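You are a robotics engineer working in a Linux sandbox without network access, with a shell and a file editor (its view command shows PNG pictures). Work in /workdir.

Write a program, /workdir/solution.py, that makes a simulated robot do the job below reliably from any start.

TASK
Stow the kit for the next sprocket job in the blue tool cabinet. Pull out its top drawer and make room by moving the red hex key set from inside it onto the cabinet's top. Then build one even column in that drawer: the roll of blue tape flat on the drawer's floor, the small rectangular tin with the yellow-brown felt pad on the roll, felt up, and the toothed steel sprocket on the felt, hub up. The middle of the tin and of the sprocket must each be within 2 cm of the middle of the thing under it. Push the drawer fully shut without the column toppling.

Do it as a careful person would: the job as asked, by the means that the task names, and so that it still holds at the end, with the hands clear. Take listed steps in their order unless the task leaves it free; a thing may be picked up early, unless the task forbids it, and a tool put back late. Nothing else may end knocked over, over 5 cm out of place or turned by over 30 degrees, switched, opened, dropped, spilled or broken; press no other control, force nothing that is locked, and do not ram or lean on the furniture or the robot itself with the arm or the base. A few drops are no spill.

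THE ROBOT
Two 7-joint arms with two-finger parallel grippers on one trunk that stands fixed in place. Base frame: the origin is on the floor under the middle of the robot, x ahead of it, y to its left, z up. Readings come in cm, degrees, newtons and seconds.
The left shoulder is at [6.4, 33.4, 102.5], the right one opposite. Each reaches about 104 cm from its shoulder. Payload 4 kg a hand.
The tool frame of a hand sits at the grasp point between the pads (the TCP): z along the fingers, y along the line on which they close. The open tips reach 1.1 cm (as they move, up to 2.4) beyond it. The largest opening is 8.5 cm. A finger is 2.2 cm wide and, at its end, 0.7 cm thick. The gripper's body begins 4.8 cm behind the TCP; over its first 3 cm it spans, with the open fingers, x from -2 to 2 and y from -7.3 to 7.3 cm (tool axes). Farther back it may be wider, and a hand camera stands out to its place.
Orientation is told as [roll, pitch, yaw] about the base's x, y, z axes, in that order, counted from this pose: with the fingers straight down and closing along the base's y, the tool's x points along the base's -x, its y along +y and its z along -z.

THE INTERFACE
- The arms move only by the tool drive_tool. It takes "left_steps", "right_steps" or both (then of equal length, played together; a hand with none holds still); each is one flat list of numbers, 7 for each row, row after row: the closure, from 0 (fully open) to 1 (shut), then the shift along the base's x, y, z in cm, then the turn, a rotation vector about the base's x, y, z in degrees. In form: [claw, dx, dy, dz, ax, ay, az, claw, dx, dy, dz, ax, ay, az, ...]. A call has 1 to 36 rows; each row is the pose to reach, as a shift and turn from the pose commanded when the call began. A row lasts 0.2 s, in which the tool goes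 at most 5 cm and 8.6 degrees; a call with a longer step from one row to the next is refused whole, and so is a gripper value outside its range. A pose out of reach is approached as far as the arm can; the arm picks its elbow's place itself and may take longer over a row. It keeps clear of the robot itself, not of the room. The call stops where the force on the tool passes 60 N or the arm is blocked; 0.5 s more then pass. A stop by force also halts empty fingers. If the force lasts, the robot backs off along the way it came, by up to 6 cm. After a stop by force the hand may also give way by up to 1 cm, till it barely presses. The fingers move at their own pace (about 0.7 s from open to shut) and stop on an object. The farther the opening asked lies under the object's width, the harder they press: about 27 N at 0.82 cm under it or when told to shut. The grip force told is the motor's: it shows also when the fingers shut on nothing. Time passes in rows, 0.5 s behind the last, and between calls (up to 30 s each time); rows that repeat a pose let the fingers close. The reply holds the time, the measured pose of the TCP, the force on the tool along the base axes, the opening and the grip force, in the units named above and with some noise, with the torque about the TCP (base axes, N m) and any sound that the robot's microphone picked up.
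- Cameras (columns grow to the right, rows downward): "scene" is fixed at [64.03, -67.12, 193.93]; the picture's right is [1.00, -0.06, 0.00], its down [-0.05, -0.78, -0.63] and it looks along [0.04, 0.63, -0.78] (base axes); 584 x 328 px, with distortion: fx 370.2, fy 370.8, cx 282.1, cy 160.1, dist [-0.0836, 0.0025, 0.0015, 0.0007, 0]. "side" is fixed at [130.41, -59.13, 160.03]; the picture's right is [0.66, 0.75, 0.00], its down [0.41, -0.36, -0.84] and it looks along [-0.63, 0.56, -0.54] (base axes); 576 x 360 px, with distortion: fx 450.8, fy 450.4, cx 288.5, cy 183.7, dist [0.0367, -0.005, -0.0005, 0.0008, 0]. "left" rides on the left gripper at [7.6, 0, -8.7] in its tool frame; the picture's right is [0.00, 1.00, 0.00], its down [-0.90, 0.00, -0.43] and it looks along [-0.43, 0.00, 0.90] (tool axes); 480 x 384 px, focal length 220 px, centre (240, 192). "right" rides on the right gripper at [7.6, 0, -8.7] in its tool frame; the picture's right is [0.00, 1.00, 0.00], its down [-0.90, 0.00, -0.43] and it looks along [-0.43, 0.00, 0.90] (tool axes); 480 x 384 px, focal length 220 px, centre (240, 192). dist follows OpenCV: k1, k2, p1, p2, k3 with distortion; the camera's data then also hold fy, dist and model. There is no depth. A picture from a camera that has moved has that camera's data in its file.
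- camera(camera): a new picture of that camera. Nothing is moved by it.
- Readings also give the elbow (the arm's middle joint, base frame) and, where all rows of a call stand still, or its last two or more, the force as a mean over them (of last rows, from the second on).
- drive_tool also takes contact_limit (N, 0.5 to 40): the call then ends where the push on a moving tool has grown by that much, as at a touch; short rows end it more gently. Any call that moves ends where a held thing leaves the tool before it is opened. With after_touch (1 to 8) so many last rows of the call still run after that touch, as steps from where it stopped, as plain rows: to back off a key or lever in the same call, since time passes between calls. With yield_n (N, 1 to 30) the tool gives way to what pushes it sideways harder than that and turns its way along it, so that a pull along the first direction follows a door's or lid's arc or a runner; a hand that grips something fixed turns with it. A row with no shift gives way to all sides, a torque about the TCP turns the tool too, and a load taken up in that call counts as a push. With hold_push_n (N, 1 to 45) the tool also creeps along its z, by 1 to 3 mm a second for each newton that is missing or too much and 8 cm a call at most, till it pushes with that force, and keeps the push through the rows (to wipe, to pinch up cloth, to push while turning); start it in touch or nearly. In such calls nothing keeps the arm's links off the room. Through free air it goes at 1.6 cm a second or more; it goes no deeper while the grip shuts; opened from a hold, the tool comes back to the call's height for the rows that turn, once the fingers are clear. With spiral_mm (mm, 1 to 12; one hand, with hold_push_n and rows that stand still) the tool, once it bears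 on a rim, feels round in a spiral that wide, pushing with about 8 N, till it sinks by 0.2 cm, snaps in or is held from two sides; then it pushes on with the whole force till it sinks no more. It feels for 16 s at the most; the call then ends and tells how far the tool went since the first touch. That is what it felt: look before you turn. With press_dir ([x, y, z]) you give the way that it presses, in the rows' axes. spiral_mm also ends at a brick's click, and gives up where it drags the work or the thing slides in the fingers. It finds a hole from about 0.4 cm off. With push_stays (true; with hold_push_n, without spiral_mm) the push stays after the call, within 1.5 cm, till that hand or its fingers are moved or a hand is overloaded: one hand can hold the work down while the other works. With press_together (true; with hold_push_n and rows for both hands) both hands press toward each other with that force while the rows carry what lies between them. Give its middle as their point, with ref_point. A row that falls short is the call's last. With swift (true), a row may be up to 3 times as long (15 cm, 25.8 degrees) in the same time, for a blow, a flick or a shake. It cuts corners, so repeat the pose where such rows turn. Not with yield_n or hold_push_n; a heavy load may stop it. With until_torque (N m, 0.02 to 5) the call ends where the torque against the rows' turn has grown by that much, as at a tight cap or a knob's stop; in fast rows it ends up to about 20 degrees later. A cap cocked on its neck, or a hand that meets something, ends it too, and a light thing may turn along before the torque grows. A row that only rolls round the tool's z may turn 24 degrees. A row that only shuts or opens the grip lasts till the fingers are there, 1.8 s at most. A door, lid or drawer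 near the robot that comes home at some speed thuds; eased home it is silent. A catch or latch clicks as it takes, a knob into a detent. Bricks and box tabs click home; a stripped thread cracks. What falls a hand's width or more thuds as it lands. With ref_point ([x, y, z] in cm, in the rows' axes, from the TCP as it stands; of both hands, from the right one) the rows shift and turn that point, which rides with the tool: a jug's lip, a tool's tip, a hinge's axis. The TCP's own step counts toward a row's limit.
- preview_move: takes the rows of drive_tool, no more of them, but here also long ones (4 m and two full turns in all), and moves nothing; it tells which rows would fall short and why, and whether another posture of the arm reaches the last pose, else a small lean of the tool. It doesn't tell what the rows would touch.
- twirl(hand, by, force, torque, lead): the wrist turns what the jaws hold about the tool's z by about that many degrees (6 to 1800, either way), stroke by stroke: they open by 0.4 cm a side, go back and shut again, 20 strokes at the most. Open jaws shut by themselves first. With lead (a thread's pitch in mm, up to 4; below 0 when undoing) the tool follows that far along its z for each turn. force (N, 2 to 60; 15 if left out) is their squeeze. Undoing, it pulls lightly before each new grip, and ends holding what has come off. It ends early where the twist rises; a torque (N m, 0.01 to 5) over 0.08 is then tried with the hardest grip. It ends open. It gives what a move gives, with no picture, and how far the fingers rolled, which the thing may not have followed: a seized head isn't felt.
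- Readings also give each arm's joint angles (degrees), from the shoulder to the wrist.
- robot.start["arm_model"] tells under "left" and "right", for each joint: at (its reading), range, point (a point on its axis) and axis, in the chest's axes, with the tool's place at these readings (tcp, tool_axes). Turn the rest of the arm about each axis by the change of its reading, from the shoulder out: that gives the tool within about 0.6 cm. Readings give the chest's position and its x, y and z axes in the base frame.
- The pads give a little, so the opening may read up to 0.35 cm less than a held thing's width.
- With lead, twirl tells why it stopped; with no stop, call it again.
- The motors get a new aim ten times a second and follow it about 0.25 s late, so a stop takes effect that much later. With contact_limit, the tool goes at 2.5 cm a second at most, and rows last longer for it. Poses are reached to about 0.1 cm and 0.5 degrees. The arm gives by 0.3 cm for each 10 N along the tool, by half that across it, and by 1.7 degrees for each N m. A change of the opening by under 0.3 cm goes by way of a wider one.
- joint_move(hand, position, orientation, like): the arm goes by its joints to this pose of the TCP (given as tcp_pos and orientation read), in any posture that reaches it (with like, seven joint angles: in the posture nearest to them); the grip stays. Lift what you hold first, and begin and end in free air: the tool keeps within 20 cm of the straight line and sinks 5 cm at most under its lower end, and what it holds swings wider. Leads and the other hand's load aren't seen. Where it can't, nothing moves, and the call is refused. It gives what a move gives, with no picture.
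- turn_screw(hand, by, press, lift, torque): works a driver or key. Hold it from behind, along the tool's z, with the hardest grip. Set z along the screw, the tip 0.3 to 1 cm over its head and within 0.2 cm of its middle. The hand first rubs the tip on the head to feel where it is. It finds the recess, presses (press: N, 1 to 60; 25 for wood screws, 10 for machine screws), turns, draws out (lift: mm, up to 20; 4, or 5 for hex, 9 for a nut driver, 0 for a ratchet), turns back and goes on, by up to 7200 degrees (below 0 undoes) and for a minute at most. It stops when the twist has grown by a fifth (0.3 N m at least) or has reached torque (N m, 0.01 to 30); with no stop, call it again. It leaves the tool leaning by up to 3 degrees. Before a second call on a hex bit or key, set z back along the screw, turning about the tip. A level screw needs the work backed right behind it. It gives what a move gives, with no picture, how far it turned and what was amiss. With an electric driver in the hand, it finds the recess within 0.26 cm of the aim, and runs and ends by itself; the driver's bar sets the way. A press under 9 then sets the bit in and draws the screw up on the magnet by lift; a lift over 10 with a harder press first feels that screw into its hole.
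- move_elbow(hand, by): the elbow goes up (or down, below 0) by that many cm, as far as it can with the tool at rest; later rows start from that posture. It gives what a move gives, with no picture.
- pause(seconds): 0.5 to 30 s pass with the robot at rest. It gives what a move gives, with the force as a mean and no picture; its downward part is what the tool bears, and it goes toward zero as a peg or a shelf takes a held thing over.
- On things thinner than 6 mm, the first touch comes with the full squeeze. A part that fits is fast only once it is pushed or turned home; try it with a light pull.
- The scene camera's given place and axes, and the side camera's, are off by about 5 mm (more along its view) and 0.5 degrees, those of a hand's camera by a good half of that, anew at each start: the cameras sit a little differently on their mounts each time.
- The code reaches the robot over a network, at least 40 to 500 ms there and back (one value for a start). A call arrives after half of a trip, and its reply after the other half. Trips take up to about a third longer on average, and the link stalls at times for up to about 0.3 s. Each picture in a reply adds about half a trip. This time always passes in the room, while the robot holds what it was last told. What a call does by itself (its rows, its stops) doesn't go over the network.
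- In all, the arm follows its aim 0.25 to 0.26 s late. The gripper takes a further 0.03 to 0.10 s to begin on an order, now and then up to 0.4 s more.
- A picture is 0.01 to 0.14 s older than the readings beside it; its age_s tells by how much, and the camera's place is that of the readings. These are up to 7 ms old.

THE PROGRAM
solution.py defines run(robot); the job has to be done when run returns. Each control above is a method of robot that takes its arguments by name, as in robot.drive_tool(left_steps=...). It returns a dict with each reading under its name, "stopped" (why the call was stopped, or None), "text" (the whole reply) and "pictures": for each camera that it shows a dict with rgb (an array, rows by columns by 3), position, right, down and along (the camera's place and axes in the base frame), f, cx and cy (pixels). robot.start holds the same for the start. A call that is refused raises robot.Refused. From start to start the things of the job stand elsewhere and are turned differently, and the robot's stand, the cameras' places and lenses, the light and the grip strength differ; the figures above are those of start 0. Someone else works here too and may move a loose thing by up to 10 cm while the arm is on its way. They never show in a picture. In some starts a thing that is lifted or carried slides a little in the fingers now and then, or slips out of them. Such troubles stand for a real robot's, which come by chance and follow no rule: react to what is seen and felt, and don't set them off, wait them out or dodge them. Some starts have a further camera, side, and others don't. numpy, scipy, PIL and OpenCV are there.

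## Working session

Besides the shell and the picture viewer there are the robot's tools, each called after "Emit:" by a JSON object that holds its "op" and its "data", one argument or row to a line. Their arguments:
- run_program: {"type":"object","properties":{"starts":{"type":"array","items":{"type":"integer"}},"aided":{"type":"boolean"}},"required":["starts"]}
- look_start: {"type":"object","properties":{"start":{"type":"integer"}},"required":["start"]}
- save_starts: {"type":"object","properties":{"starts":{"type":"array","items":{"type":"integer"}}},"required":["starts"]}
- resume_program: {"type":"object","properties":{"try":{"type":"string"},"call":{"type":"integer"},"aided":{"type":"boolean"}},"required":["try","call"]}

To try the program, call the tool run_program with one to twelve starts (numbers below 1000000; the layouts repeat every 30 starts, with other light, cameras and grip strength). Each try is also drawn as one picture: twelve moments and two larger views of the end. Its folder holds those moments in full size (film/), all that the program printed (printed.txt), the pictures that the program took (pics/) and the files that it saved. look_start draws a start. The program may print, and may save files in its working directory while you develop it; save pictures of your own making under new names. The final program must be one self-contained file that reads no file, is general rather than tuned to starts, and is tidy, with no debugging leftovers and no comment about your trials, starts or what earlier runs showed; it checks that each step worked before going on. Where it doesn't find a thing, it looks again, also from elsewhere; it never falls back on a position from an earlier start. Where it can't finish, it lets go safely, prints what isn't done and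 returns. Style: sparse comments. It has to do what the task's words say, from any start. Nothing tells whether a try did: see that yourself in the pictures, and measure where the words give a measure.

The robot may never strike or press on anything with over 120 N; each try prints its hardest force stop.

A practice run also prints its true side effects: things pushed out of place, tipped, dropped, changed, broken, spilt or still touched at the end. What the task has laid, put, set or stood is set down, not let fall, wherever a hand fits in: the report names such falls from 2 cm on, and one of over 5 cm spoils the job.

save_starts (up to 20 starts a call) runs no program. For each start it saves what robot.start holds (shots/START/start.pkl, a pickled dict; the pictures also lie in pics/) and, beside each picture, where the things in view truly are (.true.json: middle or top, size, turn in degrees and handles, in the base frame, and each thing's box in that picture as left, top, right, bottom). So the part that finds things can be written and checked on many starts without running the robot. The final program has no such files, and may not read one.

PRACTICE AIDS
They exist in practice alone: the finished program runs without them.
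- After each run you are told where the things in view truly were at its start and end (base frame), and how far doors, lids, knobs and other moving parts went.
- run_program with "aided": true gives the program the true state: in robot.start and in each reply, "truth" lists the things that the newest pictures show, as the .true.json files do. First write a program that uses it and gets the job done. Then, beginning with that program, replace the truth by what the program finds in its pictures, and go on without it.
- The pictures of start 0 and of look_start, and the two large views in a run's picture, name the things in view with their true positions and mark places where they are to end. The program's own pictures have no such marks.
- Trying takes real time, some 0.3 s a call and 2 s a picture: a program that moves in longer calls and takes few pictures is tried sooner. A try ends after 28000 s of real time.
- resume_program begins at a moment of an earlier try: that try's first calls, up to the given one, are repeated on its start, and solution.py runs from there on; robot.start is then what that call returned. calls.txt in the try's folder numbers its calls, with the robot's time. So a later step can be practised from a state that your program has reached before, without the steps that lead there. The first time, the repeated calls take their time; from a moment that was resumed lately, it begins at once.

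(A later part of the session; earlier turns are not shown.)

Emit:
{"op": "run_program", "data": {
  "starts": [150,151,152,153,154,155,156,157,158,159]
}}

```text
start 150: the program ran to its end; ended at 379 s after 134 calls; force stops 0; side effects: none; picture: runs/021_start150/film.png
truly, at the start (base frame, cm): top tool cabinet drawer middle [70.8, 7.2, 87.2], slid to 0.0 (shut 0.0, open 37.5); tool cabinet top top [77.8, 14.2, 96.0], turned -45.0 degrees; masking tape middle [75.4, 25.2, 97.2], turned 123.0 degrees; oiled felt pad middle [78.2, 3.1, 96.9], turned -10.0 degrees; timing sprocket middle [63.3, 37.5, 97.2], turned 63.0 degrees
truly, at the end (base frame, cm): top tool cabinet drawer middle [70.8, 7.2, 87.2], slid to -0.0 (shut 0.0, open 37.5); hex key set middle [54.5, 20.4, 97.4], turned -177.0 degrees; tool cabinet top top [77.8, 14.2, 96.0], turned -45.0 degrees; masking tape middle [64.3, 20.7, 86.5], turned 122.0 degrees; oiled felt pad middle [64.5, 20.7, 88.7], turned 10.0 degrees; timing sprocket middle [64.6, 20.7, 90.8], turned 43.0 degrees
truly, parts that move: top tool cabinet drawer slides from 0 (shut) to 375 (open) mm: 0 at the start, 0 to 359.2 on the way, -0 at the end; second tool cabinet drawer slides from 0 (shut) to 375 (open) mm: 0 at the start, 0 to 0 on the way, 0 at the end; third tool cabinet drawer slides from 0 (shut) to 375 (open) mm: 0 at the start, 0 to 0 on the way, 0 at the end; fourth tool cabinet drawer slides from 0 (shut) to 375 (open) mm: 0 at the start, 0 to 0 on the way, 0 at the end

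start 151: the program ran to its end; ended at 380 s after 135 calls; force stops 0; side effects: none; picture: runs/021_start151/film.png
truly, at the start (base frame, cm): top tool cabinet drawer middle [56.7, -21.3, 87.2], slid to 0.0 (shut 0.0, open 37.5); tool cabinet top top [63.6, -28.3, 96.0], turned -135.0 degrees; masking tape middle [47.4, -35.9, 97.2], turned -148.0 degrees; oiled felt pad middle [69.2, -18.5, 96.9], turned -140.0 degrees; timing sprocket middle [56.6, -15.5, 97.2], turned -15.0 degrees; socket middle [52.5, -48.2, 97.4], turned -135.0 degrees
truly, at the end (base frame, cm): top tool cabinet drawer middle [56.7, -21.3, 87.2], slid to -0.0 (shut 0.0, open 37.5); hex key set middle [58.7, -27.9, 97.4], turned 76.0 degrees; tool cabinet top top [63.6, -28.3, 96.0], turned -135.0 degrees; masking tape middle [60.1, -24.8, 86.5], turned -148.0 degrees; oiled felt pad middle [60.2, -24.6, 88.7], turned -141.0 degrees; timing sprocket middle [60.0, -24.8, 90.8], turned -7.0 degrees
truly, parts that move: top tool cabinet drawer slides from 0 (shut) to 375 (open) mm: 0 at the start, 0 to 358.9 on the way, -0 at the end; second tool cabinet drawer slides from 0 (shut) to 375 (open) mm: 0 at the start, 0 to 0 on the way, 0 at the end; third tool cabinet drawer slides from 0 (shut) to 375 (open) mm: 0 at the start, 0 to 0 on the way, 0 at the end; fourth tool cabinet drawer slides from 0 (shut) to 375 (open) mm: 0 at the start, 0 to 0 on the way, 0 at the end

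start 152: the program ran to its end; ended at 369 s after 141 calls; force stops 0; side effects: none; picture: runs/021_start152/film.png
truly, at the start (base frame, cm): top tool cabinet drawer middle [63.7, -21.3, 87.2], slid to 0.0 (shut 0.0, open 37.5); tool cabinet top top [70.7, -28.3, 96.0], turned -135.0 degrees; masking tape middle [59.8, -35.1, 97.2], turned 43.0 degrees; oiled felt pad middle [63.0, -21.1, 96.9], turned 117.0 degrees; timing sprocket middle [67.6, -8.5, 97.2], turned 21.0 degrees; socket middle [57.8, -46.4, 97.4], turned -135.0 degrees
truly, at the end (base frame, cm): top tool cabinet drawer middle [63.7, -21.3, 87.2], slid to -0.0 (shut 0.0, open 37.5); hex key set middle [45.9, -36.4, 97.4], turned 54.0 degrees; tool cabinet top top [70.7, -28.3, 96.0], turned -135.0 degrees; masking tape middle [64.5, -28.0, 86.5], turned 44.0 degrees; oiled felt pad middle [64.7, -28.0, 88.7], turned 117.0 degrees; timing sprocket middle [65.0, -28.1, 90.8], turned 22.0 degrees
truly, parts that move: top tool cabinet drawer slides from 0 (shut) to 375 (open) mm: 0 at the start, 0 to 358.7 on the way, -0 at the end; second tool cabinet drawer slides from 0 (shut) to 375 (open) mm: 0 at the start, 0 to 0 on the way, 0 at the end; third tool cabinet drawer slides from 0 (shut) to 375 (open) mm: 0 at the start, 0 to 0 on the way, 0 at the end; fourth tool cabinet drawer slides from 0 (shut) to 375 (open) mm: 0 at the start, 0 to 0 on the way, 0 at the end

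start 153: the program ran to its end; ended at 429 s after 188 calls; force stops 0; side effects: none; picture: runs/021_start153/film.png
truly, at the start (base frame, cm): top tool cabinet drawer middle [56.7, -21.3, 87.2], slid to 0.0 (shut 0.0, open 37.5); tool cabinet top top [63.6, -28.3, 96.0], turned -135.0 degrees; masking tape middle [43.6, -29.3, 97.2], turned -133.0 degrees; oiled felt pad middle [72.7, -34.8, 96.9], turned -132.0 degrees; timing sprocket middle [56.2, -11.5, 97.2], turned -16.0 degrees; second tool cabinet drawer middle [56.7, -21.3, 77.9], slid to 0.0 (shut 0.0, open 37.5); socket middle [62.2, -58.0, 97.4], turned -135.0 degrees
truly, at the end (base frame, cm): top tool cabinet drawer middle [56.7, -21.3, 87.2], slid to -0.0 (shut 0.0, open 37.5); hex key set middle [58.8, -27.6, 97.4], turned 15.0 degrees; tool cabinet top top [63.6, -28.3, 96.0], turned -135.0 degrees; masking tape middle [60.2, -25.0, 86.5], turned -111.0 degrees; oiled felt pad middle [60.1, -25.0, 88.7], turned -131.0 degrees; timing sprocket middle [60.1, -25.0, 90.8], turned -16.0 degrees
truly, parts that move: top tool cabinet drawer slides from 0 (shut) to 375 (open) mm: 0 at the start, 0 to 358.9 on the way, -0 at the end; second tool cabinet drawer slides from 0 (shut) to 375 (open) mm: 0 at the start, 0 to 0 on the way, 0 at the end; third tool cabinet drawer slides from 0 (shut) to 375 (open) mm: 0 at the start, 0 to 0 on the way, 0 at the end; fourth tool cabinet drawer slides from 0 (shut) to 375 (open) mm: 0 at the start, 0 to 0 on the way, 0 at the end
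Trying again: the tape roll did not arrive (it slipped).
Trying again: the tape roll did not arrive (stopped in row 12 (left hand): the held thing left the tool; the commanded pose is now the measured one).
Trying again: the tape roll did not arrive (stopped in row 13 (left hand): the held thing left the tool; the commanded pose is now the measured one).

start 154: the program ran to its end; ended at 412 s after 145 calls; force stops 0; side effects: none; picture: runs/021_start154/film.png
truly, at the start (base frame, cm): top tool cabinet drawer middle [53.1, -17.8, 87.2], slid to 0.0 (shut 0.0, open 37.5); tool cabinet top top [60.1, -24.7, 96.0], turned -135.0 degrees; masking tape middle [56.8, -35.7, 97.2], turned -156.0 degrees; oiled felt pad middle [38.6, -33.2, 96.9], turned 140.0 degrees; timing sprocket middle [69.2, -23.5, 97.2], turned -147.0 degrees; socket middle [47.3, -51.7, 97.4], turned -135.0 degrees
truly, at the end (base frame, cm): top tool cabinet drawer middle [53.1, -17.8, 87.2], slid to -0.0 (shut 0.0, open 37.5); hex key set middle [52.3, -15.5, 97.4], turned 48.0 degrees; tool cabinet top top [60.1, -24.7, 96.0], turned -135.0 degrees; masking tape middle [55.6, -20.3, 86.5], turned -153.0 degrees; oiled felt pad middle [55.3, -20.2, 88.7], turned 139.0 degrees; timing sprocket middle [55.3, -20.2, 90.8], turned -148.0 degrees
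truly, parts that move: top tool cabinet drawer slides from 0 (shut) to 375 (open) mm: 0 at the start, 0 to 329.2 on the way, -0 at the end; second tool cabinet drawer slides from 0 (shut) to 375 (open) mm: 0 at the start, 0 to 0 on the way, 0 at the end; third tool cabinet drawer slides from 0 (shut) to 375 (open) mm: 0 at the start, 0 to 0 on the way, 0 at the end; fourth tool cabinet drawer slides from 0 (shut) to 375 (open) mm: 0 at the start, 0 to 0 on the way, 0 at the end

start 155: the program ran to its end; ended at 530 s after 230 calls; force stops 0; side effects: none; picture: runs/021_start155/film.png
truly, at the start (base frame, cm): top tool cabinet drawer middle [56.7, -21.3, 87.2], slid to 0.0 (shut 0.0, open 37.5); tool cabinet top top [63.6, -28.3, 96.0], turned -135.0 degrees; masking tape middle [45.7, -24.7, 97.2], turned -42.0 degrees; oiled felt pad middle [57.3, -34.4, 96.9], turned 4.0 degrees; timing sprocket middle [73.3, 2.4, 97.2], turned 21.0 degrees
truly, at the end (base frame, cm): top tool cabinet drawer middle [56.7, -21.3, 87.2], slid to -0.0 (shut 0.0, open 37.5); hex key set middle [58.5, -19.1, 97.4], turned -19.0 degrees; tool cabinet top top [63.6, -28.3, 96.0], turned -135.0 degrees; masking tape middle [60.3, -24.7, 86.5], turned -43.0 degrees; oiled felt pad middle [60.4, -24.6, 88.7], turned 4.0 degrees; timing sprocket middle [60.4, -24.6, 90.8], turned 1.0 degrees
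truly, parts that move: top tool cabinet drawer slides from 0 (shut) to 375 (open) mm: 0 at the start, 0 to 357.6 on the way, -0 at the end; second tool cabinet drawer slides from 0 (shut) to 375 (open) mm: 0 at the start, 0 to 0 on the way, 0 at the end; third tool cabinet drawer slides from 0 (shut) to 375 (open) mm: 0 at the start, 0 to 0 on the way, 0 at the end; fourth tool cabinet drawer slides from 0 (shut) to 375 (open) mm: 0 at the start, 0 to 0 on the way, 0 at the end
Trying again: the hex key set did not arrive (stopped in row 14 (right hand): the held thing left the tool; the commanded pose is now the measured one).
Trying again: the hex key set was not gripped.

start 156: the program ran to its end; ended at 350 s after 135 calls; force stops 0; side effects: none; picture: runs/021_start156/film.png
truly, at the start (base frame, cm): top tool cabinet drawer middle [63.7, 21.3, 87.2], slid to 0.0 (shut 0.0, open 37.5); tool cabinet top top [70.7, 28.3, 96.0], turned -45.0 degrees; masking tape middle [83.2, 10.1, 97.2], turned -135.0 degrees; oiled felt pad middle [59.5, 34.6, 96.9], turned 160.0 degrees; timing sprocket middle [46.8, 28.3, 97.2], turned -52.0 degrees; second tool cabinet drawer middle [63.7, 21.3, 77.9], slid to 0.0 (shut 0.0, open 37.5)
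truly, at the end (base frame, cm): top tool cabinet drawer middle [63.7, 21.3, 87.2], slid to -0.0 (shut 0.0, open 37.5); hex key set middle [58.5, 48.5, 97.4], turned -179.0 degrees; tool cabinet top top [70.7, 28.3, 96.0], turned -45.0 degrees; masking tape middle [64.6, 27.2, 86.5], turned -115.0 degrees; oiled felt pad middle [64.6, 27.1, 88.7], turned 160.0 degrees; timing sprocket middle [64.5, 27.0, 90.8], turned -52.0 degrees
truly, parts that move: top tool cabinet drawer slides from 0 (shut) to 375 (open) mm: 0 at the start, 0 to 358.8 on the way, -0 at the end; second tool cabinet drawer slides from 0 (shut) to 375 (open) mm: 0 at the start, 0 to 0 on the way, 0 at the end; third tool cabinet drawer slides from 0 (shut) to 375 (open) mm: 0 at the start, 0 to 0 on the way, 0 at the end; fourth tool cabinet drawer slides from 0 (shut) to 375 (open) mm: 0 at the start, 0 to 0 on the way, 0 at the end

start 157: the program ran to its end; ended at 408 s after 138 calls; force stops 0; side effects: none; picture: runs/021_start157/film.png
truly, at the start (base frame, cm): top tool cabinet drawer middle [60.2, -17.8, 87.2], slid to 0.0 (shut 0.0, open 37.5); tool cabinet top top [67.2, -24.7, 96.0], turned -135.0 degrees; masking tape middle [55.6, -32.0, 97.2], turned 116.0 degrees; oiled felt pad middle [65.4, -7.3, 96.9], turned -65.0 degrees; timing sprocket middle [85.6, -10.5, 97.2], turned -29.0 degrees; socket middle [63.8, -42.3, 97.4], turned -135.0 degrees; second tool cabinet drawer middle [60.2, -17.8, 77.9], slid to 0.0 (shut 0.0, open 37.5)
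truly, at the end (base frame, cm): top tool cabinet drawer middle [60.2, -17.8, 87.2], slid to -0.0 (shut 0.0, open 37.5); hex key set middle [56.5, -18.6, 97.4], turned 61.0 degrees; tool cabinet top top [67.2, -24.7, 96.0], turned -135.0 degrees; masking tape middle [61.0, -24.2, 86.5], turned 117.0 degrees; oiled felt pad middle [61.0, -24.1, 88.7], turned -105.0 degrees; timing sprocket middle [61.0, -24.1, 90.8], turned -29.0 degrees
truly, parts that move: top tool cabinet drawer slides from 0 (shut) to 375 (open) mm: 0 at the start, 0 to 359.2 on the way, -0 at the end; second tool cabinet drawer slides from 0 (shut) to 375 (open) mm: 0 at the start, 0 to 0 on the way, 0 at the end; third tool cabinet drawer slides from 0 (shut) to 375 (open) mm: 0 at the start, 0 to 0 on the way, 0 at the end; fourth tool cabinet drawer slides from 0 (shut) to 375 (open) mm: 0 at the start, 0 to 0 on the way, 0 at the end

start 158: the program ran to its end; ended at 519 s after 197 calls; force stops 0; side effects: none; picture: runs/021_start158/film.png
truly, at the start (base frame, cm): top tool cabinet drawer middle [60.2, -24.8, 87.2], slid to 0.0 (shut 0.0, open 37.5); tool cabinet top top [67.2, -31.8, 96.0], turned -135.0 degrees; masking tape middle [45.5, -48.6, 97.2], turned -22.0 degrees; oiled felt pad middle [73.3, -25.0, 96.9], turned -36.0 degrees; timing sprocket middle [75.0, -3.1, 97.2], turned -26.0 degrees; socket middle [61.7, -51.4, 97.4], turned -135.0 degrees
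truly, at the end (base frame, cm): top tool cabinet drawer middle [60.2, -24.8, 87.2], slid to -0.0 (shut 0.0, open 37.5); hex key set middle [57.1, -25.7, 97.4], turned -57.0 degrees; tool cabinet top top [67.2, -31.8, 96.0], turned -135.0 degrees; masking tape middle [65.0, -26.9, 86.5], turned -22.0 degrees; oiled felt pad middle [65.0, -27.0, 88.7], turned -36.0 degrees; timing sprocket middle [65.1, -27.1, 90.8], turned -23.0 degrees
truly, parts that move: top tool cabinet drawer slides from 0 (shut) to 375 (open) mm: 0 at the start, 0 to 355.1 on the way, -0 at the end; second tool cabinet drawer slides from 0 (shut) to 375 (open) mm: 0 at the start, 0 to 0 on the way, 0 at the end; third tool cabinet drawer slides from 0 (shut) to 375 (open) mm: 0 at the start, 0 to 0 on the way, 0 at the end; fourth tool cabinet drawer slides from 0 (shut) to 375 (open) mm: 0 at the start, 0 to 0 on the way, 0 at the end
Trying again: the hex key set did not arrive (stopped in row 11 (right hand): the held thing left the tool; the commanded pose is now the measured one).

start 159: the program ran to its end; ended at 399 s after 148 calls; force stops 0; side effects: none; picture: runs/021_start159/film.png
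truly, at the start (base frame, cm): top tool cabinet drawer middle [70.1, 10.0, 87.2], slid to 0.0 (shut 0.0, open 37.5); tool cabinet top top [80.0, 10.0, 96.0], turned -90.0 degrees; masking tape middle [90.8, -6.0, 97.2], turned -1.0 degrees; oiled felt pad middle [71.4, -13.3, 96.9], turned -155.0 degrees; timing sprocket middle [77.7, 20.3, 97.2], turned -147.0 degrees
truly, at the end (base frame, cm): top tool cabinet drawer middle [70.1, 10.0, 87.2], slid to -0.0 (shut 0.0, open 37.5); hex key set middle [67.8, 11.2, 97.4], turned -30.0 degrees; tool cabinet top top [80.0, 10.0, 96.0], turned -90.0 degrees; masking tape middle [75.1, -0.2, 86.5], turned 79.0 degrees; oiled felt pad middle [75.2, -0.1, 88.7], turned -155.0 degrees; timing sprocket middle [75.2, -0.1, 90.8], turned -147.0 degrees
truly, parts that move: top tool cabinet drawer slides from 0 (shut) to 375 (open) mm: 0 at the start, 0 to 358.4 on the way, -0 at the end; second tool cabinet drawer slides from 0 (shut) to 375 (open) mm: 0 at the start, 0 to 0 on the way, 0 at the end; third tool cabinet drawer slides from 0 (shut) to 375 (open) mm: 0 at the start, 0 to 0 on the way, 0 at the end; fourth tool cabinet drawer slides from 0 (shut) to 375 (open) mm: 0 at the start, 0 to 0 on the way, 0 at the end
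```

```bash
cd /workdir && cat /tmp/last.py; python3 /tmp/last.py 'runs/021_*' /tmp/out021.png; rm -rf /workdir/__pycache__; ls runs/021_start155 runs/021_start155/pics | head -80
```

```text
import sys, glob, os, json, numpy as np, cv2
sys.path.insert(0,'/workdir')
import solution as S
tiles=[]
for d in sorted(glob.glob(sys.argv[1])):
    pics=sorted(p for p in glob.glob(d+'/pics/*.png') if 'left' in p or 'right' in p)
    best=None
    for p in pics[-3:]:
        im=cv2.imread(p); rgb=im[...,::-1]
        meta=json.load(open(p[:-4]+'.json'))
        r,g,b=cv2.split(S.white_balanced(np.ascontiguousarray(rgb)))
        y=S.ramp((g-b)/(g+b+20),.1,.19)*S.ramp((r-b)/(r+b+20),.1,.19)
        bl=S.ramp((b-r)/(b+r+20),.06,.16)
        s=cv2.GaussianBlur(y,(0,0),18)*cv2.GaussianBlur(bl,(0,0),18)
        i=np.unravel_index(s.argmax(),s.shape)
        if p==pics[-2] or best is None: best=(im,i)
    im,(cy,cx)=best
    im=cv2.copyMakeBorder(im,90,90,90,90,0)
    t=cv2.resize(im[cy:cy+180,cx:cx+180],(250,250),interpolation=cv2.INTER_CUBIC)
    cv2.putText(t,d.split('start')[-1],(4,16),0,.55,(0,255,255),1)
    tiles.append(t)
while len(tiles)%5: tiles.append(np.zeros_like(tiles[0]))
cv2.imwrite(sys.argv[2],np.vstack([np.hstack(tiles[i:i+5]) for i in range(0,len(tiles),5)]))
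runs/021_start155:
calls.txt
film
film.png
pics
printed.txt
solution.py

runs/021_start155/pics:
000_left.json
000_left.png
000_right.json
000_right.png
000_scene.json
000_scene.png
000_side.json
000_side.png
005_left.json
005_left.png
010_right.json
010_right.png
012_right.json
012_right.png
049_left.json
049_left.png
056_right.json
056_right.png
058_right.json
058_right.png
072_right.json
072_right.png
076_right.json
076_right.png
078_right.json
078_right.png
084_right.json
084_right.png
086_right.json
086_right.png
092_right.json
092_right.png
097_right.json
097_right.png
100_right.json
100_right.png
105_right.json
105_right.png
111_right.json
111_right.png
113_right.json
113_right.png
119_right.json
119_right.png
124_right.json
124_right.png
126_right.json
126_right.png
136_right.json
136_right.png
141_right.json
141_right.png
144_right.json
144_right.png
148_right.json
148_right.png
151_right.json
151_right.png
161_right.json
161_right.png
165_right.json
165_right.png
167_right.json
167_right.png
174_right.json
174_right.png
178_right.json
178_right.png
185_right.json
185_right.png
188_right.json
```

View /tmp/out021.png

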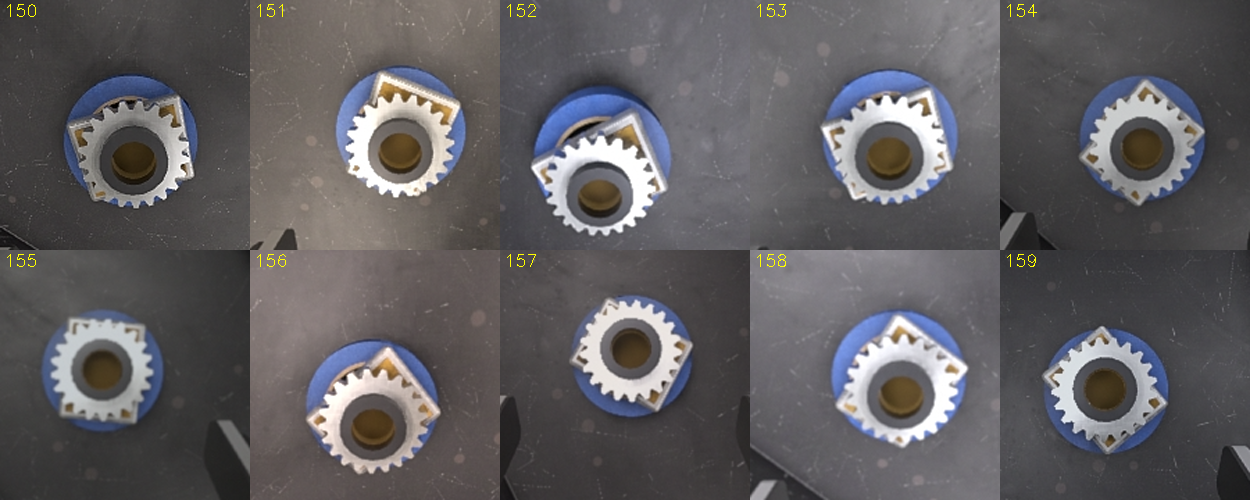

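View /workdir/runs/021_start155/film.png

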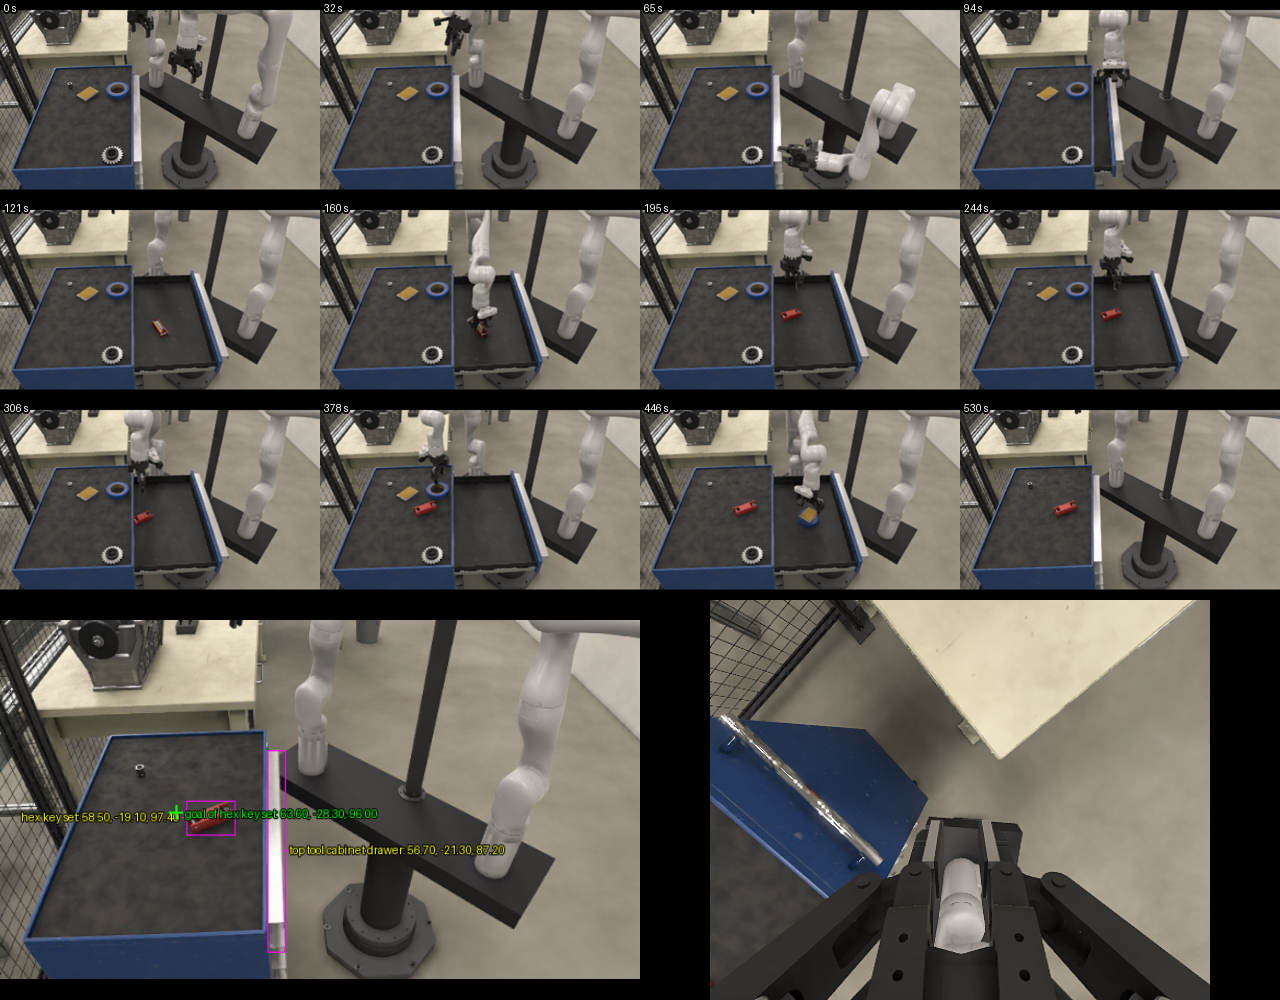

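```bash
cd /workdir && sed -n 45,175p runs/021_start155/calls.txt | cut -c1-150
```

```text
45 162.7 s drive_tool
46 166.2 s drive_tool
47 167.3 s drive_tool
48 168.9 s drive_tool
49 170.5 s drive_tool
50 171.8 s drive_tool
51 173.4 s drive_tool
52 173.5 s camera
53 184.3 s joint_move
54 185.9 s drive_tool
55 185.9 s camera
56 187.8 s drive_tool
57 187.8 s camera
58 189.7 s drive_tool
59 193.7 s drive_tool
60 194.7 s joint_move
61 196.3 s drive_tool
62 196.3 s camera
63 198.2 s drive_tool
64 198.3 s camera
65 200.1 s drive_tool
66 204.1 s drive_tool
67 205.5 s joint_move
68 207.1 s drive_tool
69 207.2 s camera
70 208.4 s drive_tool
71 212.1 s drive_tool
72 213.6 s joint_move
73 215.2 s drive_tool
74 215.2 s camera
75 217.1 s drive_tool
76 217.2 s camera
77 219.0 s drive_tool
78 222.9 s drive_tool
79 224.4 s joint_move
80 226.0 s drive_tool
81 226.0 s camera
82 227.3 s drive_tool
83 231.2 s drive_tool
84 232.7 s joint_move
85 234.3 s drive_tool
86 234.4 s camera
87 236.2 s drive_tool
88 236.2 s camera
89 238.1 s drive_tool
90 242.2 s drive_tool
91 243.7 s joint_move
92 245.2 s drive_tool
93 245.3 s camera
94 246.6 s drive_tool
95 250.5 s drive_tool
96 252.0 s joint_move
97 253.6 s drive_tool
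98 253.6 s camera
99 255.4 s drive_tool
100 255.5 s camera
101 256.9 s drive_tool
102 258.3 s drive_tool
103 260.8 s drive_tool
104 262.6 s drive_tool
105 263.8 s drive_tool
106 265.4 s drive_tool
107 266.5 s drive_tool
108 268.1 s drive_tool
109 268.2 s camera
110 274.3 s drive_tool
111 284.9 s joint_move
112 286.6 s drive_tool
113 286.7 s camera
114 288.8 s drive_tool
115 288.8 s camera
116 290.9 s drive_tool
117 293.8 s drive_tool
118 303.5 s joint_move
119 303.6 s camera
120 305.9 s joint_move
121 306.0 s camera
122 308.1 s drive_tool
123 309.9 s drive_tool
124 311.4 s drive_tool
125 315.0 s drive_tool
126 318.7 s drive_tool
127 319.9 s drive_tool
128 322.1 s drive_tool
129 323.9 s drive_tool
130 323.9 s camera
131 338.0 s joint_move
132 339.8 s drive_tool
133 339.9 s camera
134 341.8 s drive_tool
135 341.9 s camera
136 343.2 s drive_tool
137 344.4 s drive_tool
138 346.9 s drive_tool
139 348.7 s drive_tool
140 351.9 s drive_tool
141 356.4 s drive_tool
142 356.5 s camera
143 358.5 s drive_tool
144 359.5 s drive_tool
145 359.6 s camera
146 361.0 s drive_tool
147 364.9 s drive_tool
148 366.2 s drive_tool
149 367.8 s drive_tool
150 369.1 s drive_tool
151 370.7 s drive_tool
152 370.7 s camera
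153 374.7 s joint_move
154 375.7 s drive_tool
155 375.9 s camera
156 378.0 s drive_tool
157 378.1 s camera
158 379.2 s drive_tool
159 380.6 s drive_tool
160 383.2 s drive_tool
161 384.9 s drive_tool
162 386.5 s drive_tool
163 392.0 s drive_tool
164 392.1 s camera
165 393.8 s drive_tool
166 396.3 s drive_tool
167 396.4 s camera
168 397.5 s drive_tool
169 401.4 s drive_tool
170 402.8 s drive_tool
171 404.4 s drive_tool
172 405.8 s drive_tool
173 407.3 s drive_tool
174 407.4 s camera
175 409.6 s drive_tool
```

```bash
cd /workdir && python3 - <<'E'
import cv2,glob,numpy as np
ps=sorted(glob.glob('runs/021_start155/pics/*_right.png'))
ps=[p for p in ps if 56<=int(p.split('/')[-1][:3])<=151]
tiles=[]
for p in ps:
    im=cv2.resize(cv2.imread(p),(320,256),interpolation=cv2.INTER_AREA)
    cv2.putText(im,p.split('/')[-1][:3],(4,16),0,.55,(0,255,255),1)
    tiles.append(im)
while len(tiles)%5: tiles.append(np.zeros_like(tiles[0]))
cv2.imwrite('/tmp/m155.png',np.vstack([np.hstack(tiles[i:i+5]) for i in range(0,len(tiles),5)]))
E
```

```text
(no output)
```

View /tmp/m155.png

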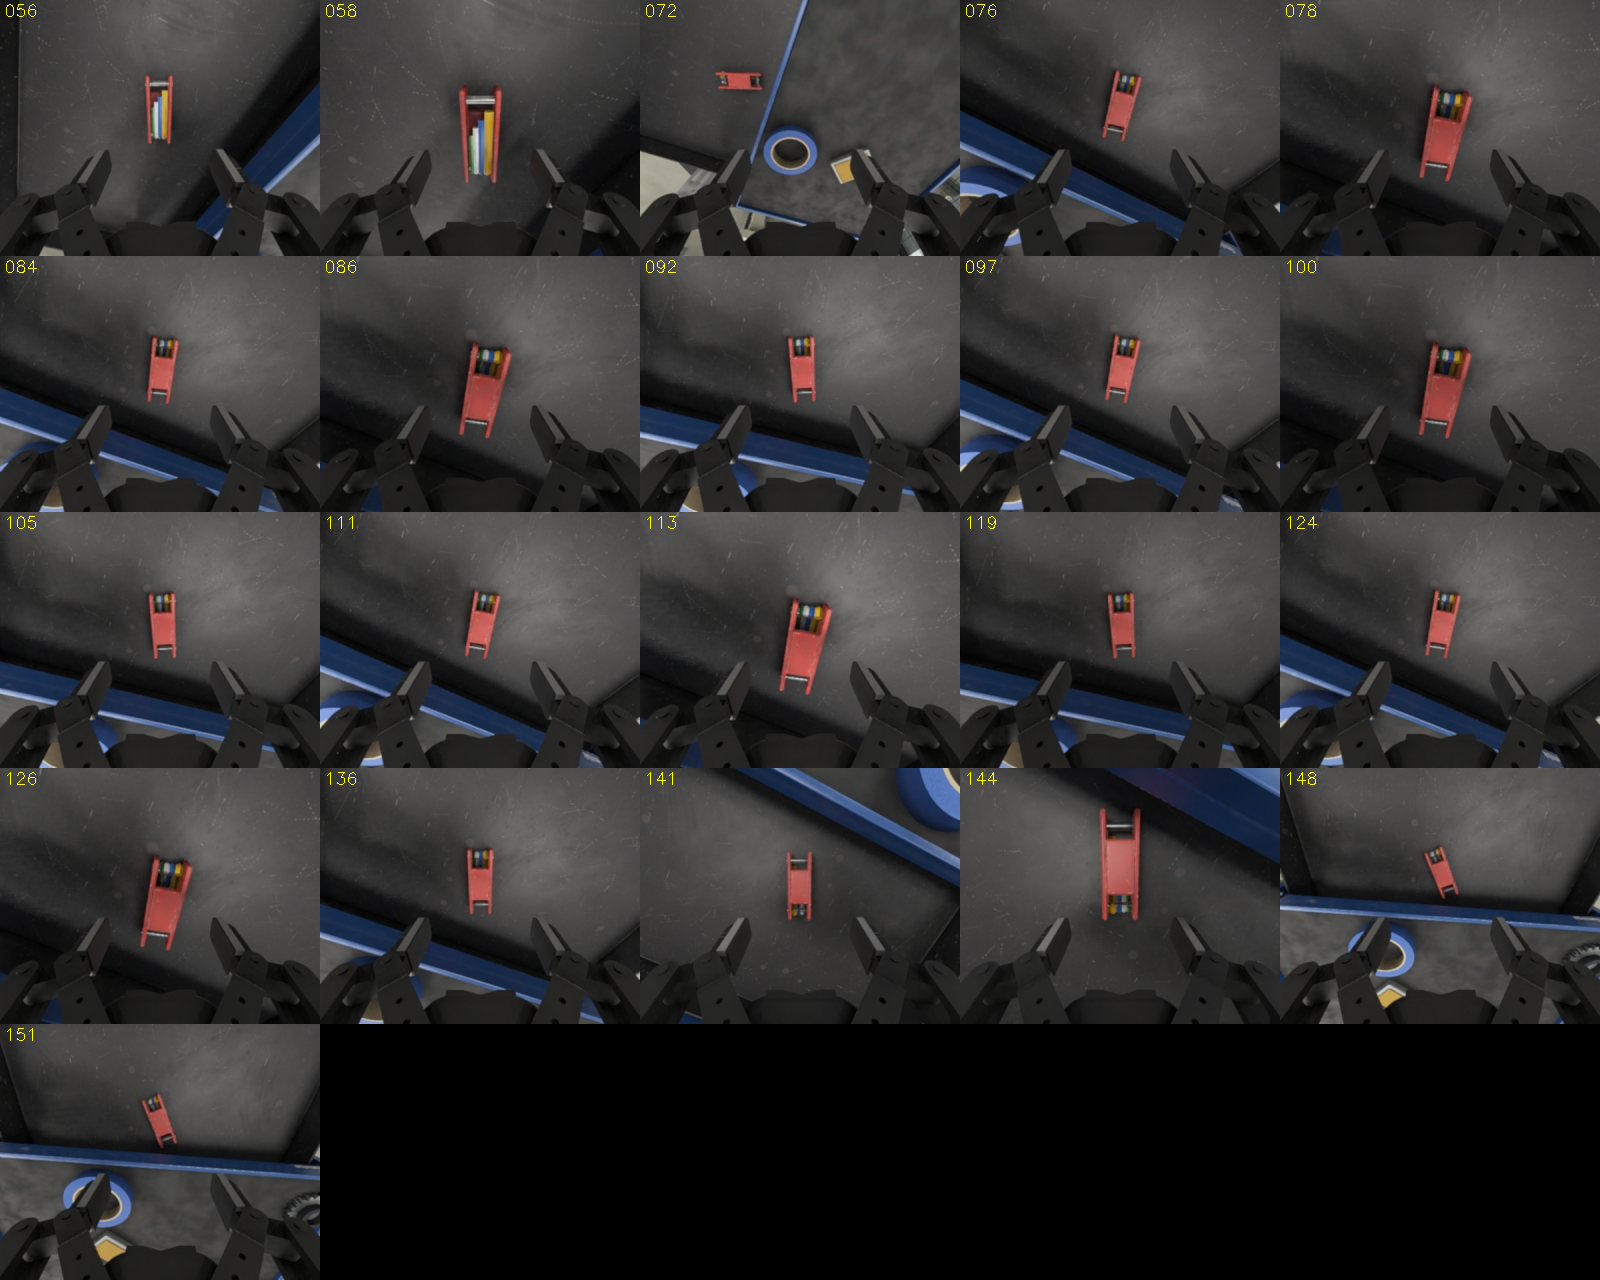

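```bash
cd /workdir/dev && cat dbg.py; cat dbg_flip.py; cat lg.sh; grep -n "SAY\|NOTE\|LOG\|SHOT" p*.py; cat ../runs/020_start37/printed.txt | cut -c1-170 | sed -n 1,140p
```

```text
import pickle
SHOTS=[]
LOGF=open('log.txt','a')
def SAY(*a):
    print(*a,file=LOGF); LOGF.flush()
def LOG(b, h, tag):
    L=b.state
    extra=[l for l in L['text'].split('\n') if not l.startswith(('left_','right_','chest','time'))  and 'joints allow' not in l]
    SAY(f"  {tag} {h[0]} t{L['time']} p{L[h+'_tcp_pos']} o{L[h+'_orientation']} F{L[h+'_contact_force']} w{L[h+'_grip_width']} g{L[h+'_grasp_force']} q{[round(x) for x in L[h+'_joint angles']]}", ('STOP '+L['stopped']) if L['stopped'] else '', *[e for e in extra if not L['stopped'] or L['stopped'][:30] not in e])
NAMES={'masking tape':TAPE,'oiled felt pad':TIN,'timing sprocket':SPROCKET,'hex key set':KEYS,'socket':OTHER}
def true_things(truth):
    return {NAMES[t['name']]:Thing(NAMES[t['name']],np.r_[t['centre'][:2],t['foot_top_z'][0]],t['yaw'],t['tilt']) for t in truth or [] if t['name'] in NAMES}
np.set_printoptions(precision=2,suppress=True,linewidth=200)
def SHOT(body, cam, reply):
    pic=reply['pictures'][cam]
    rec=dict(cam=cam,pic=dict(pic),truth=reply.get('truth'),state={k:v for k,v in body.state.items() if k not in('pictures','text','truth','arm_model')})
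    rec['pic']['rgb']=cv2.imencode('.png',pic['rgb'])[1]
    SHOTS.append(rec)
    pickle.dump(rec,open('shots.pkl','ab'))
def NOTE(job,*more):
    import copy
    c=job.cabinet; T=true_things(SHOTS[-1]['truth']); o=f'LOOK {len(SHOTS)-1} '
    if more: SAY('CAB',c,more,job.mounts)
    for t in (*job.scene.things.values(),*job.scene.others):
        o+=f'| {t.name[:4]}{"!"*t.upset} {c.local(t.pos).round(1)} y{wrap(t.yaw-c.facing,180):.0f} m{t.match:.2f} s{t.seen:.2f} '
        if t.name in T and not (job.hold and job.hold[1]==t.name and 0): o+=f'E{np.linalg.norm(T[t.name].pos-t.pos):.1f} '+(f'TILT{T[t.name].match} ' if T[t.name].match>3 else '')
    SAY(o)
    pickle.dump(dict(note=len(SHOTS)-1,cab=vars(c),mounts=job.mounts,hold=job.hold,things=[vars(t) for t in (*job.scene.things.values(),*job.scene.others)]),open('shots.pkl','ab'))

_rng=np.random.default_rng()
_arrange=Job.arrange; _grasps=grasps; _flipped=[]
def _wide(thing):
    if thing.name==TIN and not thing.upset: return _grasps(replace(thing,upset=True))
    return _grasps(thing)
def _flip_first(self):
    global grasps
    if not _flipped:
        _flipped.append(1)
        for _ in range(6):
            if self.next_move()[0]!=KEYS: break
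            if KEYS not in self.scene.things: self.locate(KEYS); continue
            try: self.shift(KEYS,False)
            except Trouble: self.let_go()
        for name in FLIP:
            for _ in range(4):
                if name not in self.scene.things: break
                thing=self.scene.things[name]
                if thing.upset: break
                try:
                    grasps=_wide
                    plan=plan_transfer(self.arms,self.cabinet,thing,self.scene.besides(name,[thing.pos]),self.targets(name,False),[])
                    grasps=_grasps
                    if self.take(plan,thing):
                        self.turn_over()
                        if _rng.random()<IN_DRAWER:
                            c=self.cabinet; col=column_spot(self.arms,c)
                            spots=c.at(_rng.uniform(HALF_U+8,c.pulled+INNER_FRONT-7,40),_rng.uniform(-22,22,40),FLOOR_Z)
                            spots=spots[(flat_distance(spots,col)>13)&(room_at(spots,thing,self.scene.besides(name))>3)][:5]
                            self.targets=lambda *a: spots
                        self.put(False)
                except Trouble as e:
                    SAY('TROUBLE',e); self.let_go()
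                grasps=_grasps; self.__dict__.pop('targets',None)
            SAY('FLIPPED',name,self.scene.things.get(name))
        if TOUR:
            for area in self.scene.areas():
                for hand,_ in self.survey([area],[HANDS]*2): self.look(hand)
        for name in FORGET: self.scene.forget(name); self.unsettled.add(name)
    _arrange(self)
Job.arrange=_flip_first
FLIP,FORGET,IN_DRAWER,TOUR=(TIN,SPROCKET),(TIN,SPROCKET),.6,False
python3 /workdir/dev/lg.py "$@" | sed -E 's/L[0-9]+ hex :E0\.[0-9]; //g; s/ hex :E0\.[0-9]//g; s/stopped in row [0-9]+ \([a-z ]+\): //g; s/; the commanded pose is now the measured one//g; s/L[0-9]+ [a-z ]+:TILT(90|180); //g; s/ TROUBLE dropped//g; s/<heard: thud> ?//g' | grep -v '^L[12] ' | uniq -c | sed 's/^ *1 //' | cut -c1-${W:-380}
p3_body.py:31:        LOG(self, hand, 'drive')
p3_body.py:81:            LOG(self, hand, 'swing')
p3_body.py:83:            SAY('REFUSED', refusal)
p3_body.py:93:        SHOT(self, camera, reply)
p6_job.py:67:        NOTE(self)
p6_job.py:119:        NOTE(self, 1)
p6_job.py:178:        SAY('shut', met, (body.pose(hand)[0] - home) @ cabinet.out)
p6_job.py:218:            SAY('MOVE', (name, to_column))
p6_job.py:225:                SAY('TROUBLE', trouble)
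p6_job.py:263:        SAY('DRAG', plan)
p6_job.py:285:        SAY('TAKE', plan.hand, round(plan.merit, 2), 'tilt', np.degrees(np.arccos(-plan.R[2, 2])).round())
p6_job.py:293:                SAY('GONE')
p6_job.py:308:        SAY('MISSED')
p6_job.py:357:        SAY('HAND OVER', plan.taker, plan.merit)
p6_job.py:410:        SAY('SET', touched, body.aim[hand][0] - p)
Trying again: dropped.
Trying again: dropped.
```

```bash
cd /workdir && ls runs/020_start37; grep -v "^  " runs/020_start37/log.txt | cut -c1-330 | awk '/GONE/{c++} {print}' | grep -n -B4 -A1 GONE | cut -c1-330 | head -60; cat dev/dbg_drop.py; cat dev/ed.py
```

```text
calls.txt
film
film.png
log.txt
pics
printed.txt
shots.pkl
solution.py
21-MOVE ('felt tin', True)
22-TAKE left 1.3 tilt 25.0
23-LOOK 14 | tape [40.7  4.2 85.2] y45 m0.91 s1.00 E0.1 | felt [ 13.6 -11.1  96. ] y-20 m0.97 s1.00 E0.1 | spro [ -2.9 -23.1  96. ] y45 m1.27 s1.00 E0.1 | hex  [11.8  3.1 96. ] y-74 m0.87 s1.00 E0.3 | othe [-9.8 14.7 96. ] y45 m0.00 s1.00 E0.2 
24-LOOK 15 | tape [40.7  4.2 85.2] y45 m0.91 s1.00 E0.1 | spro [ -2.9 -23.1  96. ] y45 m1.43 s0.53 E0.1 | hex  [11.8  2.9 96. ] y-73 m0.92 s0.87 E0.5 | felt [  8.4 -18.1  96. ] y-84 m0.67 s0.91 E1.0 | othe [-9.8 14.7 96. ] y45 m0.00 s1.00 E0.2 
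25:GONE
26-MOVE ('felt tin', True)
27-TAKE right 1.17 tilt 25.0
28-LOOK 16 | tape [40.7  4.2 85.2] y45 m0.91 s1.00 E0.1 | spro [ -2.9 -23.2  96. ] y45 m1.70 s1.00 E0.2 | hex  [11.8  2.9 96. ] y-73 m0.92 s0.87 E0.5 | felt [  9.4 -18.2  96. ] y-70 m0.59 s1.00 E0.2 | othe [-9.8 14.7 96. ] y45 m0.00 s1.00 E0.2 
29:GONE
30-MOVE ('felt tin', True)
31-TAKE right 1.09 tilt 35.0
32-LOOK 17 | tape [40.7  4.2 85.2] y45 m0.91 s1.00 E0.1 | spro [ -2.8 -23.2  96. ] y45 m1.61 s0.88 E0.2 | hex  [11.8  2.9 96. ] y-73 m0.92 s0.87 E0.5 | felt [  9.4 -18.2  96. ] y-56 m0.63 s1.00 E0.2 | othe [-9.8 14.7 96. ] y45 m0.00 s1.00 E0.2 
33:GONE
34-MOVE ('felt tin', True)
35-TAKE right 0.79 tilt 35.0
36-LOOK 18 | tape [40.6  3.9 85.2] y45 m0.90 s0.54 E0.4 | spro [ -2.8 -23.2  96. ] y45 m1.62 s0.62 E0.2 | hex  [11.8  2.9 96. ] y-73 m0.92 s0.87 E0.5 | felt [  9.5 -18.2  96. ] y-42 m0.73 s1.00 E0.2 | othe [-9.8 14.7 96. ] y45 m0.00 s1.00 E0.2 
37:GONE
38-MOVE ('felt tin', True)
39-TAKE left 0.15 tilt 45.0
40-LOOK 19 | tape [40.6  3.9 85.2] y45 m0.90 s0.54 E0.4 | spro [ -3.  -23.1  96. ] y45 m1.19 s1.00 E0.2 | hex  [11.8  2.9 96. ] y-73 m0.85 s1.00 E0.5 | felt [  9.2 -18.1  96. ] y-28 m0.91 s1.00 E0.2 | othe [-9.8 14.7 96. ] y45 m0.00 s1.00 
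41:GONE
42-MOVE ('felt tin', True)

_rng=np.random.default_rng(); _drops=[]
_carry=Job.carry
def _dropping(self,hand,p,R,look=False):
    p0,R0=self.body.aim[hand]; name=self.hold[1]
    f=_rng.uniform(.9,1) if p[2]>p0[2]+5 else _rng.uniform(.2,1); q=p0+f*(p-p0); Rq=turn(f*turn_between(R0,R))@R0
    u=self.cabinet.local(q+Rq@self.hold[2])[0]
    if u>DROP_U and name in DROP_NAMES and _drops.count(name)<DROP_MAX and _rng.random()<DROP_P and np.linalg.norm(p-p0)>1:
        _drops.append(name); self.body.move(hand,q,Rq,speed=11)
        SAY('DROP',name,self.cabinet.local(self.held().pos))
        self.body.open(hand,min(KINDS[name].grip+1.2,8.5)); self.body.shut(hand)
        raise Trouble('dropped')
    return _carry(self,hand,p,R,look)
Job.carry=_dropping
DROP_U,DROP_MAX,DROP_P,DROP_NAMES=14,3,.55,(KEYS,TAPE)
def sub(f,a,b):
    f='/workdir/dev/'+f; s=open(f).read(); assert s.count(a)>=1,(f,a); open(f,'w').write(s.replace(a,b))
```

```bash
cd /workdir/dev && mkdir -p v3 && cp p*.py dbg*.py v3/ && cp ../solution.py final_v3.py && grep -n "upset\|UPSET\|overturned" p*.py dbg*.py | cut -c1-190; ls ../runs | tr '\n' ' '
```

```text
p0_head.py:148:    upset: bool = False  # the key set on its side, the tin or the sprocket upside down
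p0_head.py:152:        return (UPSET if self.upset else KINDS)[self.name]
p0_head.py:155:    def overturned(self):
p0_head.py:156:        return self.upset and self.name in COLUMN
p0_head.py:185:UPSET = {TIN: replace(KINDS[TIN], colour='light', face=1.9),
p2b_find.py:25:        half = thing.kind.half if thing.upset else FELT_HALF
p2b_find.py:27:        border = outside.min(0) if thing.upset else outside[0]
p2b_find.py:30:    if thing.upset:
p2b_find.py:90:        if thing.overturned:
p2b_find.py:128:    upset = search(Thing(name, middle, upset=True))
p2b_find.py:129:    if name == TIN and min(upset.match, upset.seen) < .8:
p2b_find.py:131:    return upset if name == SPROCKET or upset.match > upright.match + .1 else upright
p4_plan.py:139:        places = (-2, 2) if thing.overturned else (-1.5, 0, 1.5)
p4_plan.py:234:        flipped = replace(thing, upset=not thing.upset, yaw=2 * azimuth(toward[j]) - thing.yaw - spin[j])
p6_job.py:196:        return near and abs(thing.pos[2] - spot[2]) < .5 and not thing.upset and thing.name not in self.unsettled
p6_job.py:249:            if to_column and thing.overturned:
p6_job.py:251:            self.put(to_column and not self.held().overturned)
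p6_job.py:256:        if now and now.upset == thing.upset:
p6_job.py:358:        other, flipped = plan.taker, replace(self.held(), upset=not self.held().upset)
dbg.py:25:        o+=f'| {t.name[:4]}{"!"*t.upset} {c.local(t.pos).round(1)} y{wrap(t.yaw-c.facing,180):.0f} m{t.match:.2f} s{t.seen:.2f} '
dbg_flip.py:5:    if thing.name==TIN and not thing.upset: return _grasps(replace(thing,upset=True))
dbg_flip.py:20:                if thing.upset: break
003_start0 004_start1 005_start0 005_start13 005_start14 005_start20 005_start29 005_start4 005_start6 005_start9 006_start4 007_start34 008_start32 008_start39 008_start59 009_start33 009_start35 009_start37 009_start38 009_start40 009_start41 009_start42 009_start45 010_start46 010_start47 010_start48 010_start49 010_start51 010_start52 010_start53 010_start54 010_start55 010_start56 010_start57 010_start58 011_start30 011_start31 011_start36 011_start43 011_start44 011_start50 012_start60 012_start61 012_start62 012_start63 012_start65 012_start66 013_start64 013_start67 013_start68 013_start69 013_start70 013_start71 014_start103 014_start104 014_start110 014_start113 014_start119 014_start90 014_start91 014_start94 014_start96 014_start99 015_start120 015_start121 015_start122 015_start123 015_start124 015_start125 015_start126 015_start127 015_start128 015_start129 016_start130 016_start131 016_start132 016_start133 016_start134 016_start135 016_start136 016_start137 016_start138 016_start139 017_start140 017_start141 017_start142 017_start143 017_start144 017_start145 017_start146 017_start147 017_start148 017_start149 018_start21 018_start6 019_start0 019_start14 019_start21 019_start29 019_start6 019_start9 020_start32 020_start33 020_start34 020_start37 020_start38 020_start40 021_start150 021_start151 021_start152 021_start153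 021_start154 021_start155 021_start156 021_start157 021_start158 021_start159 
```

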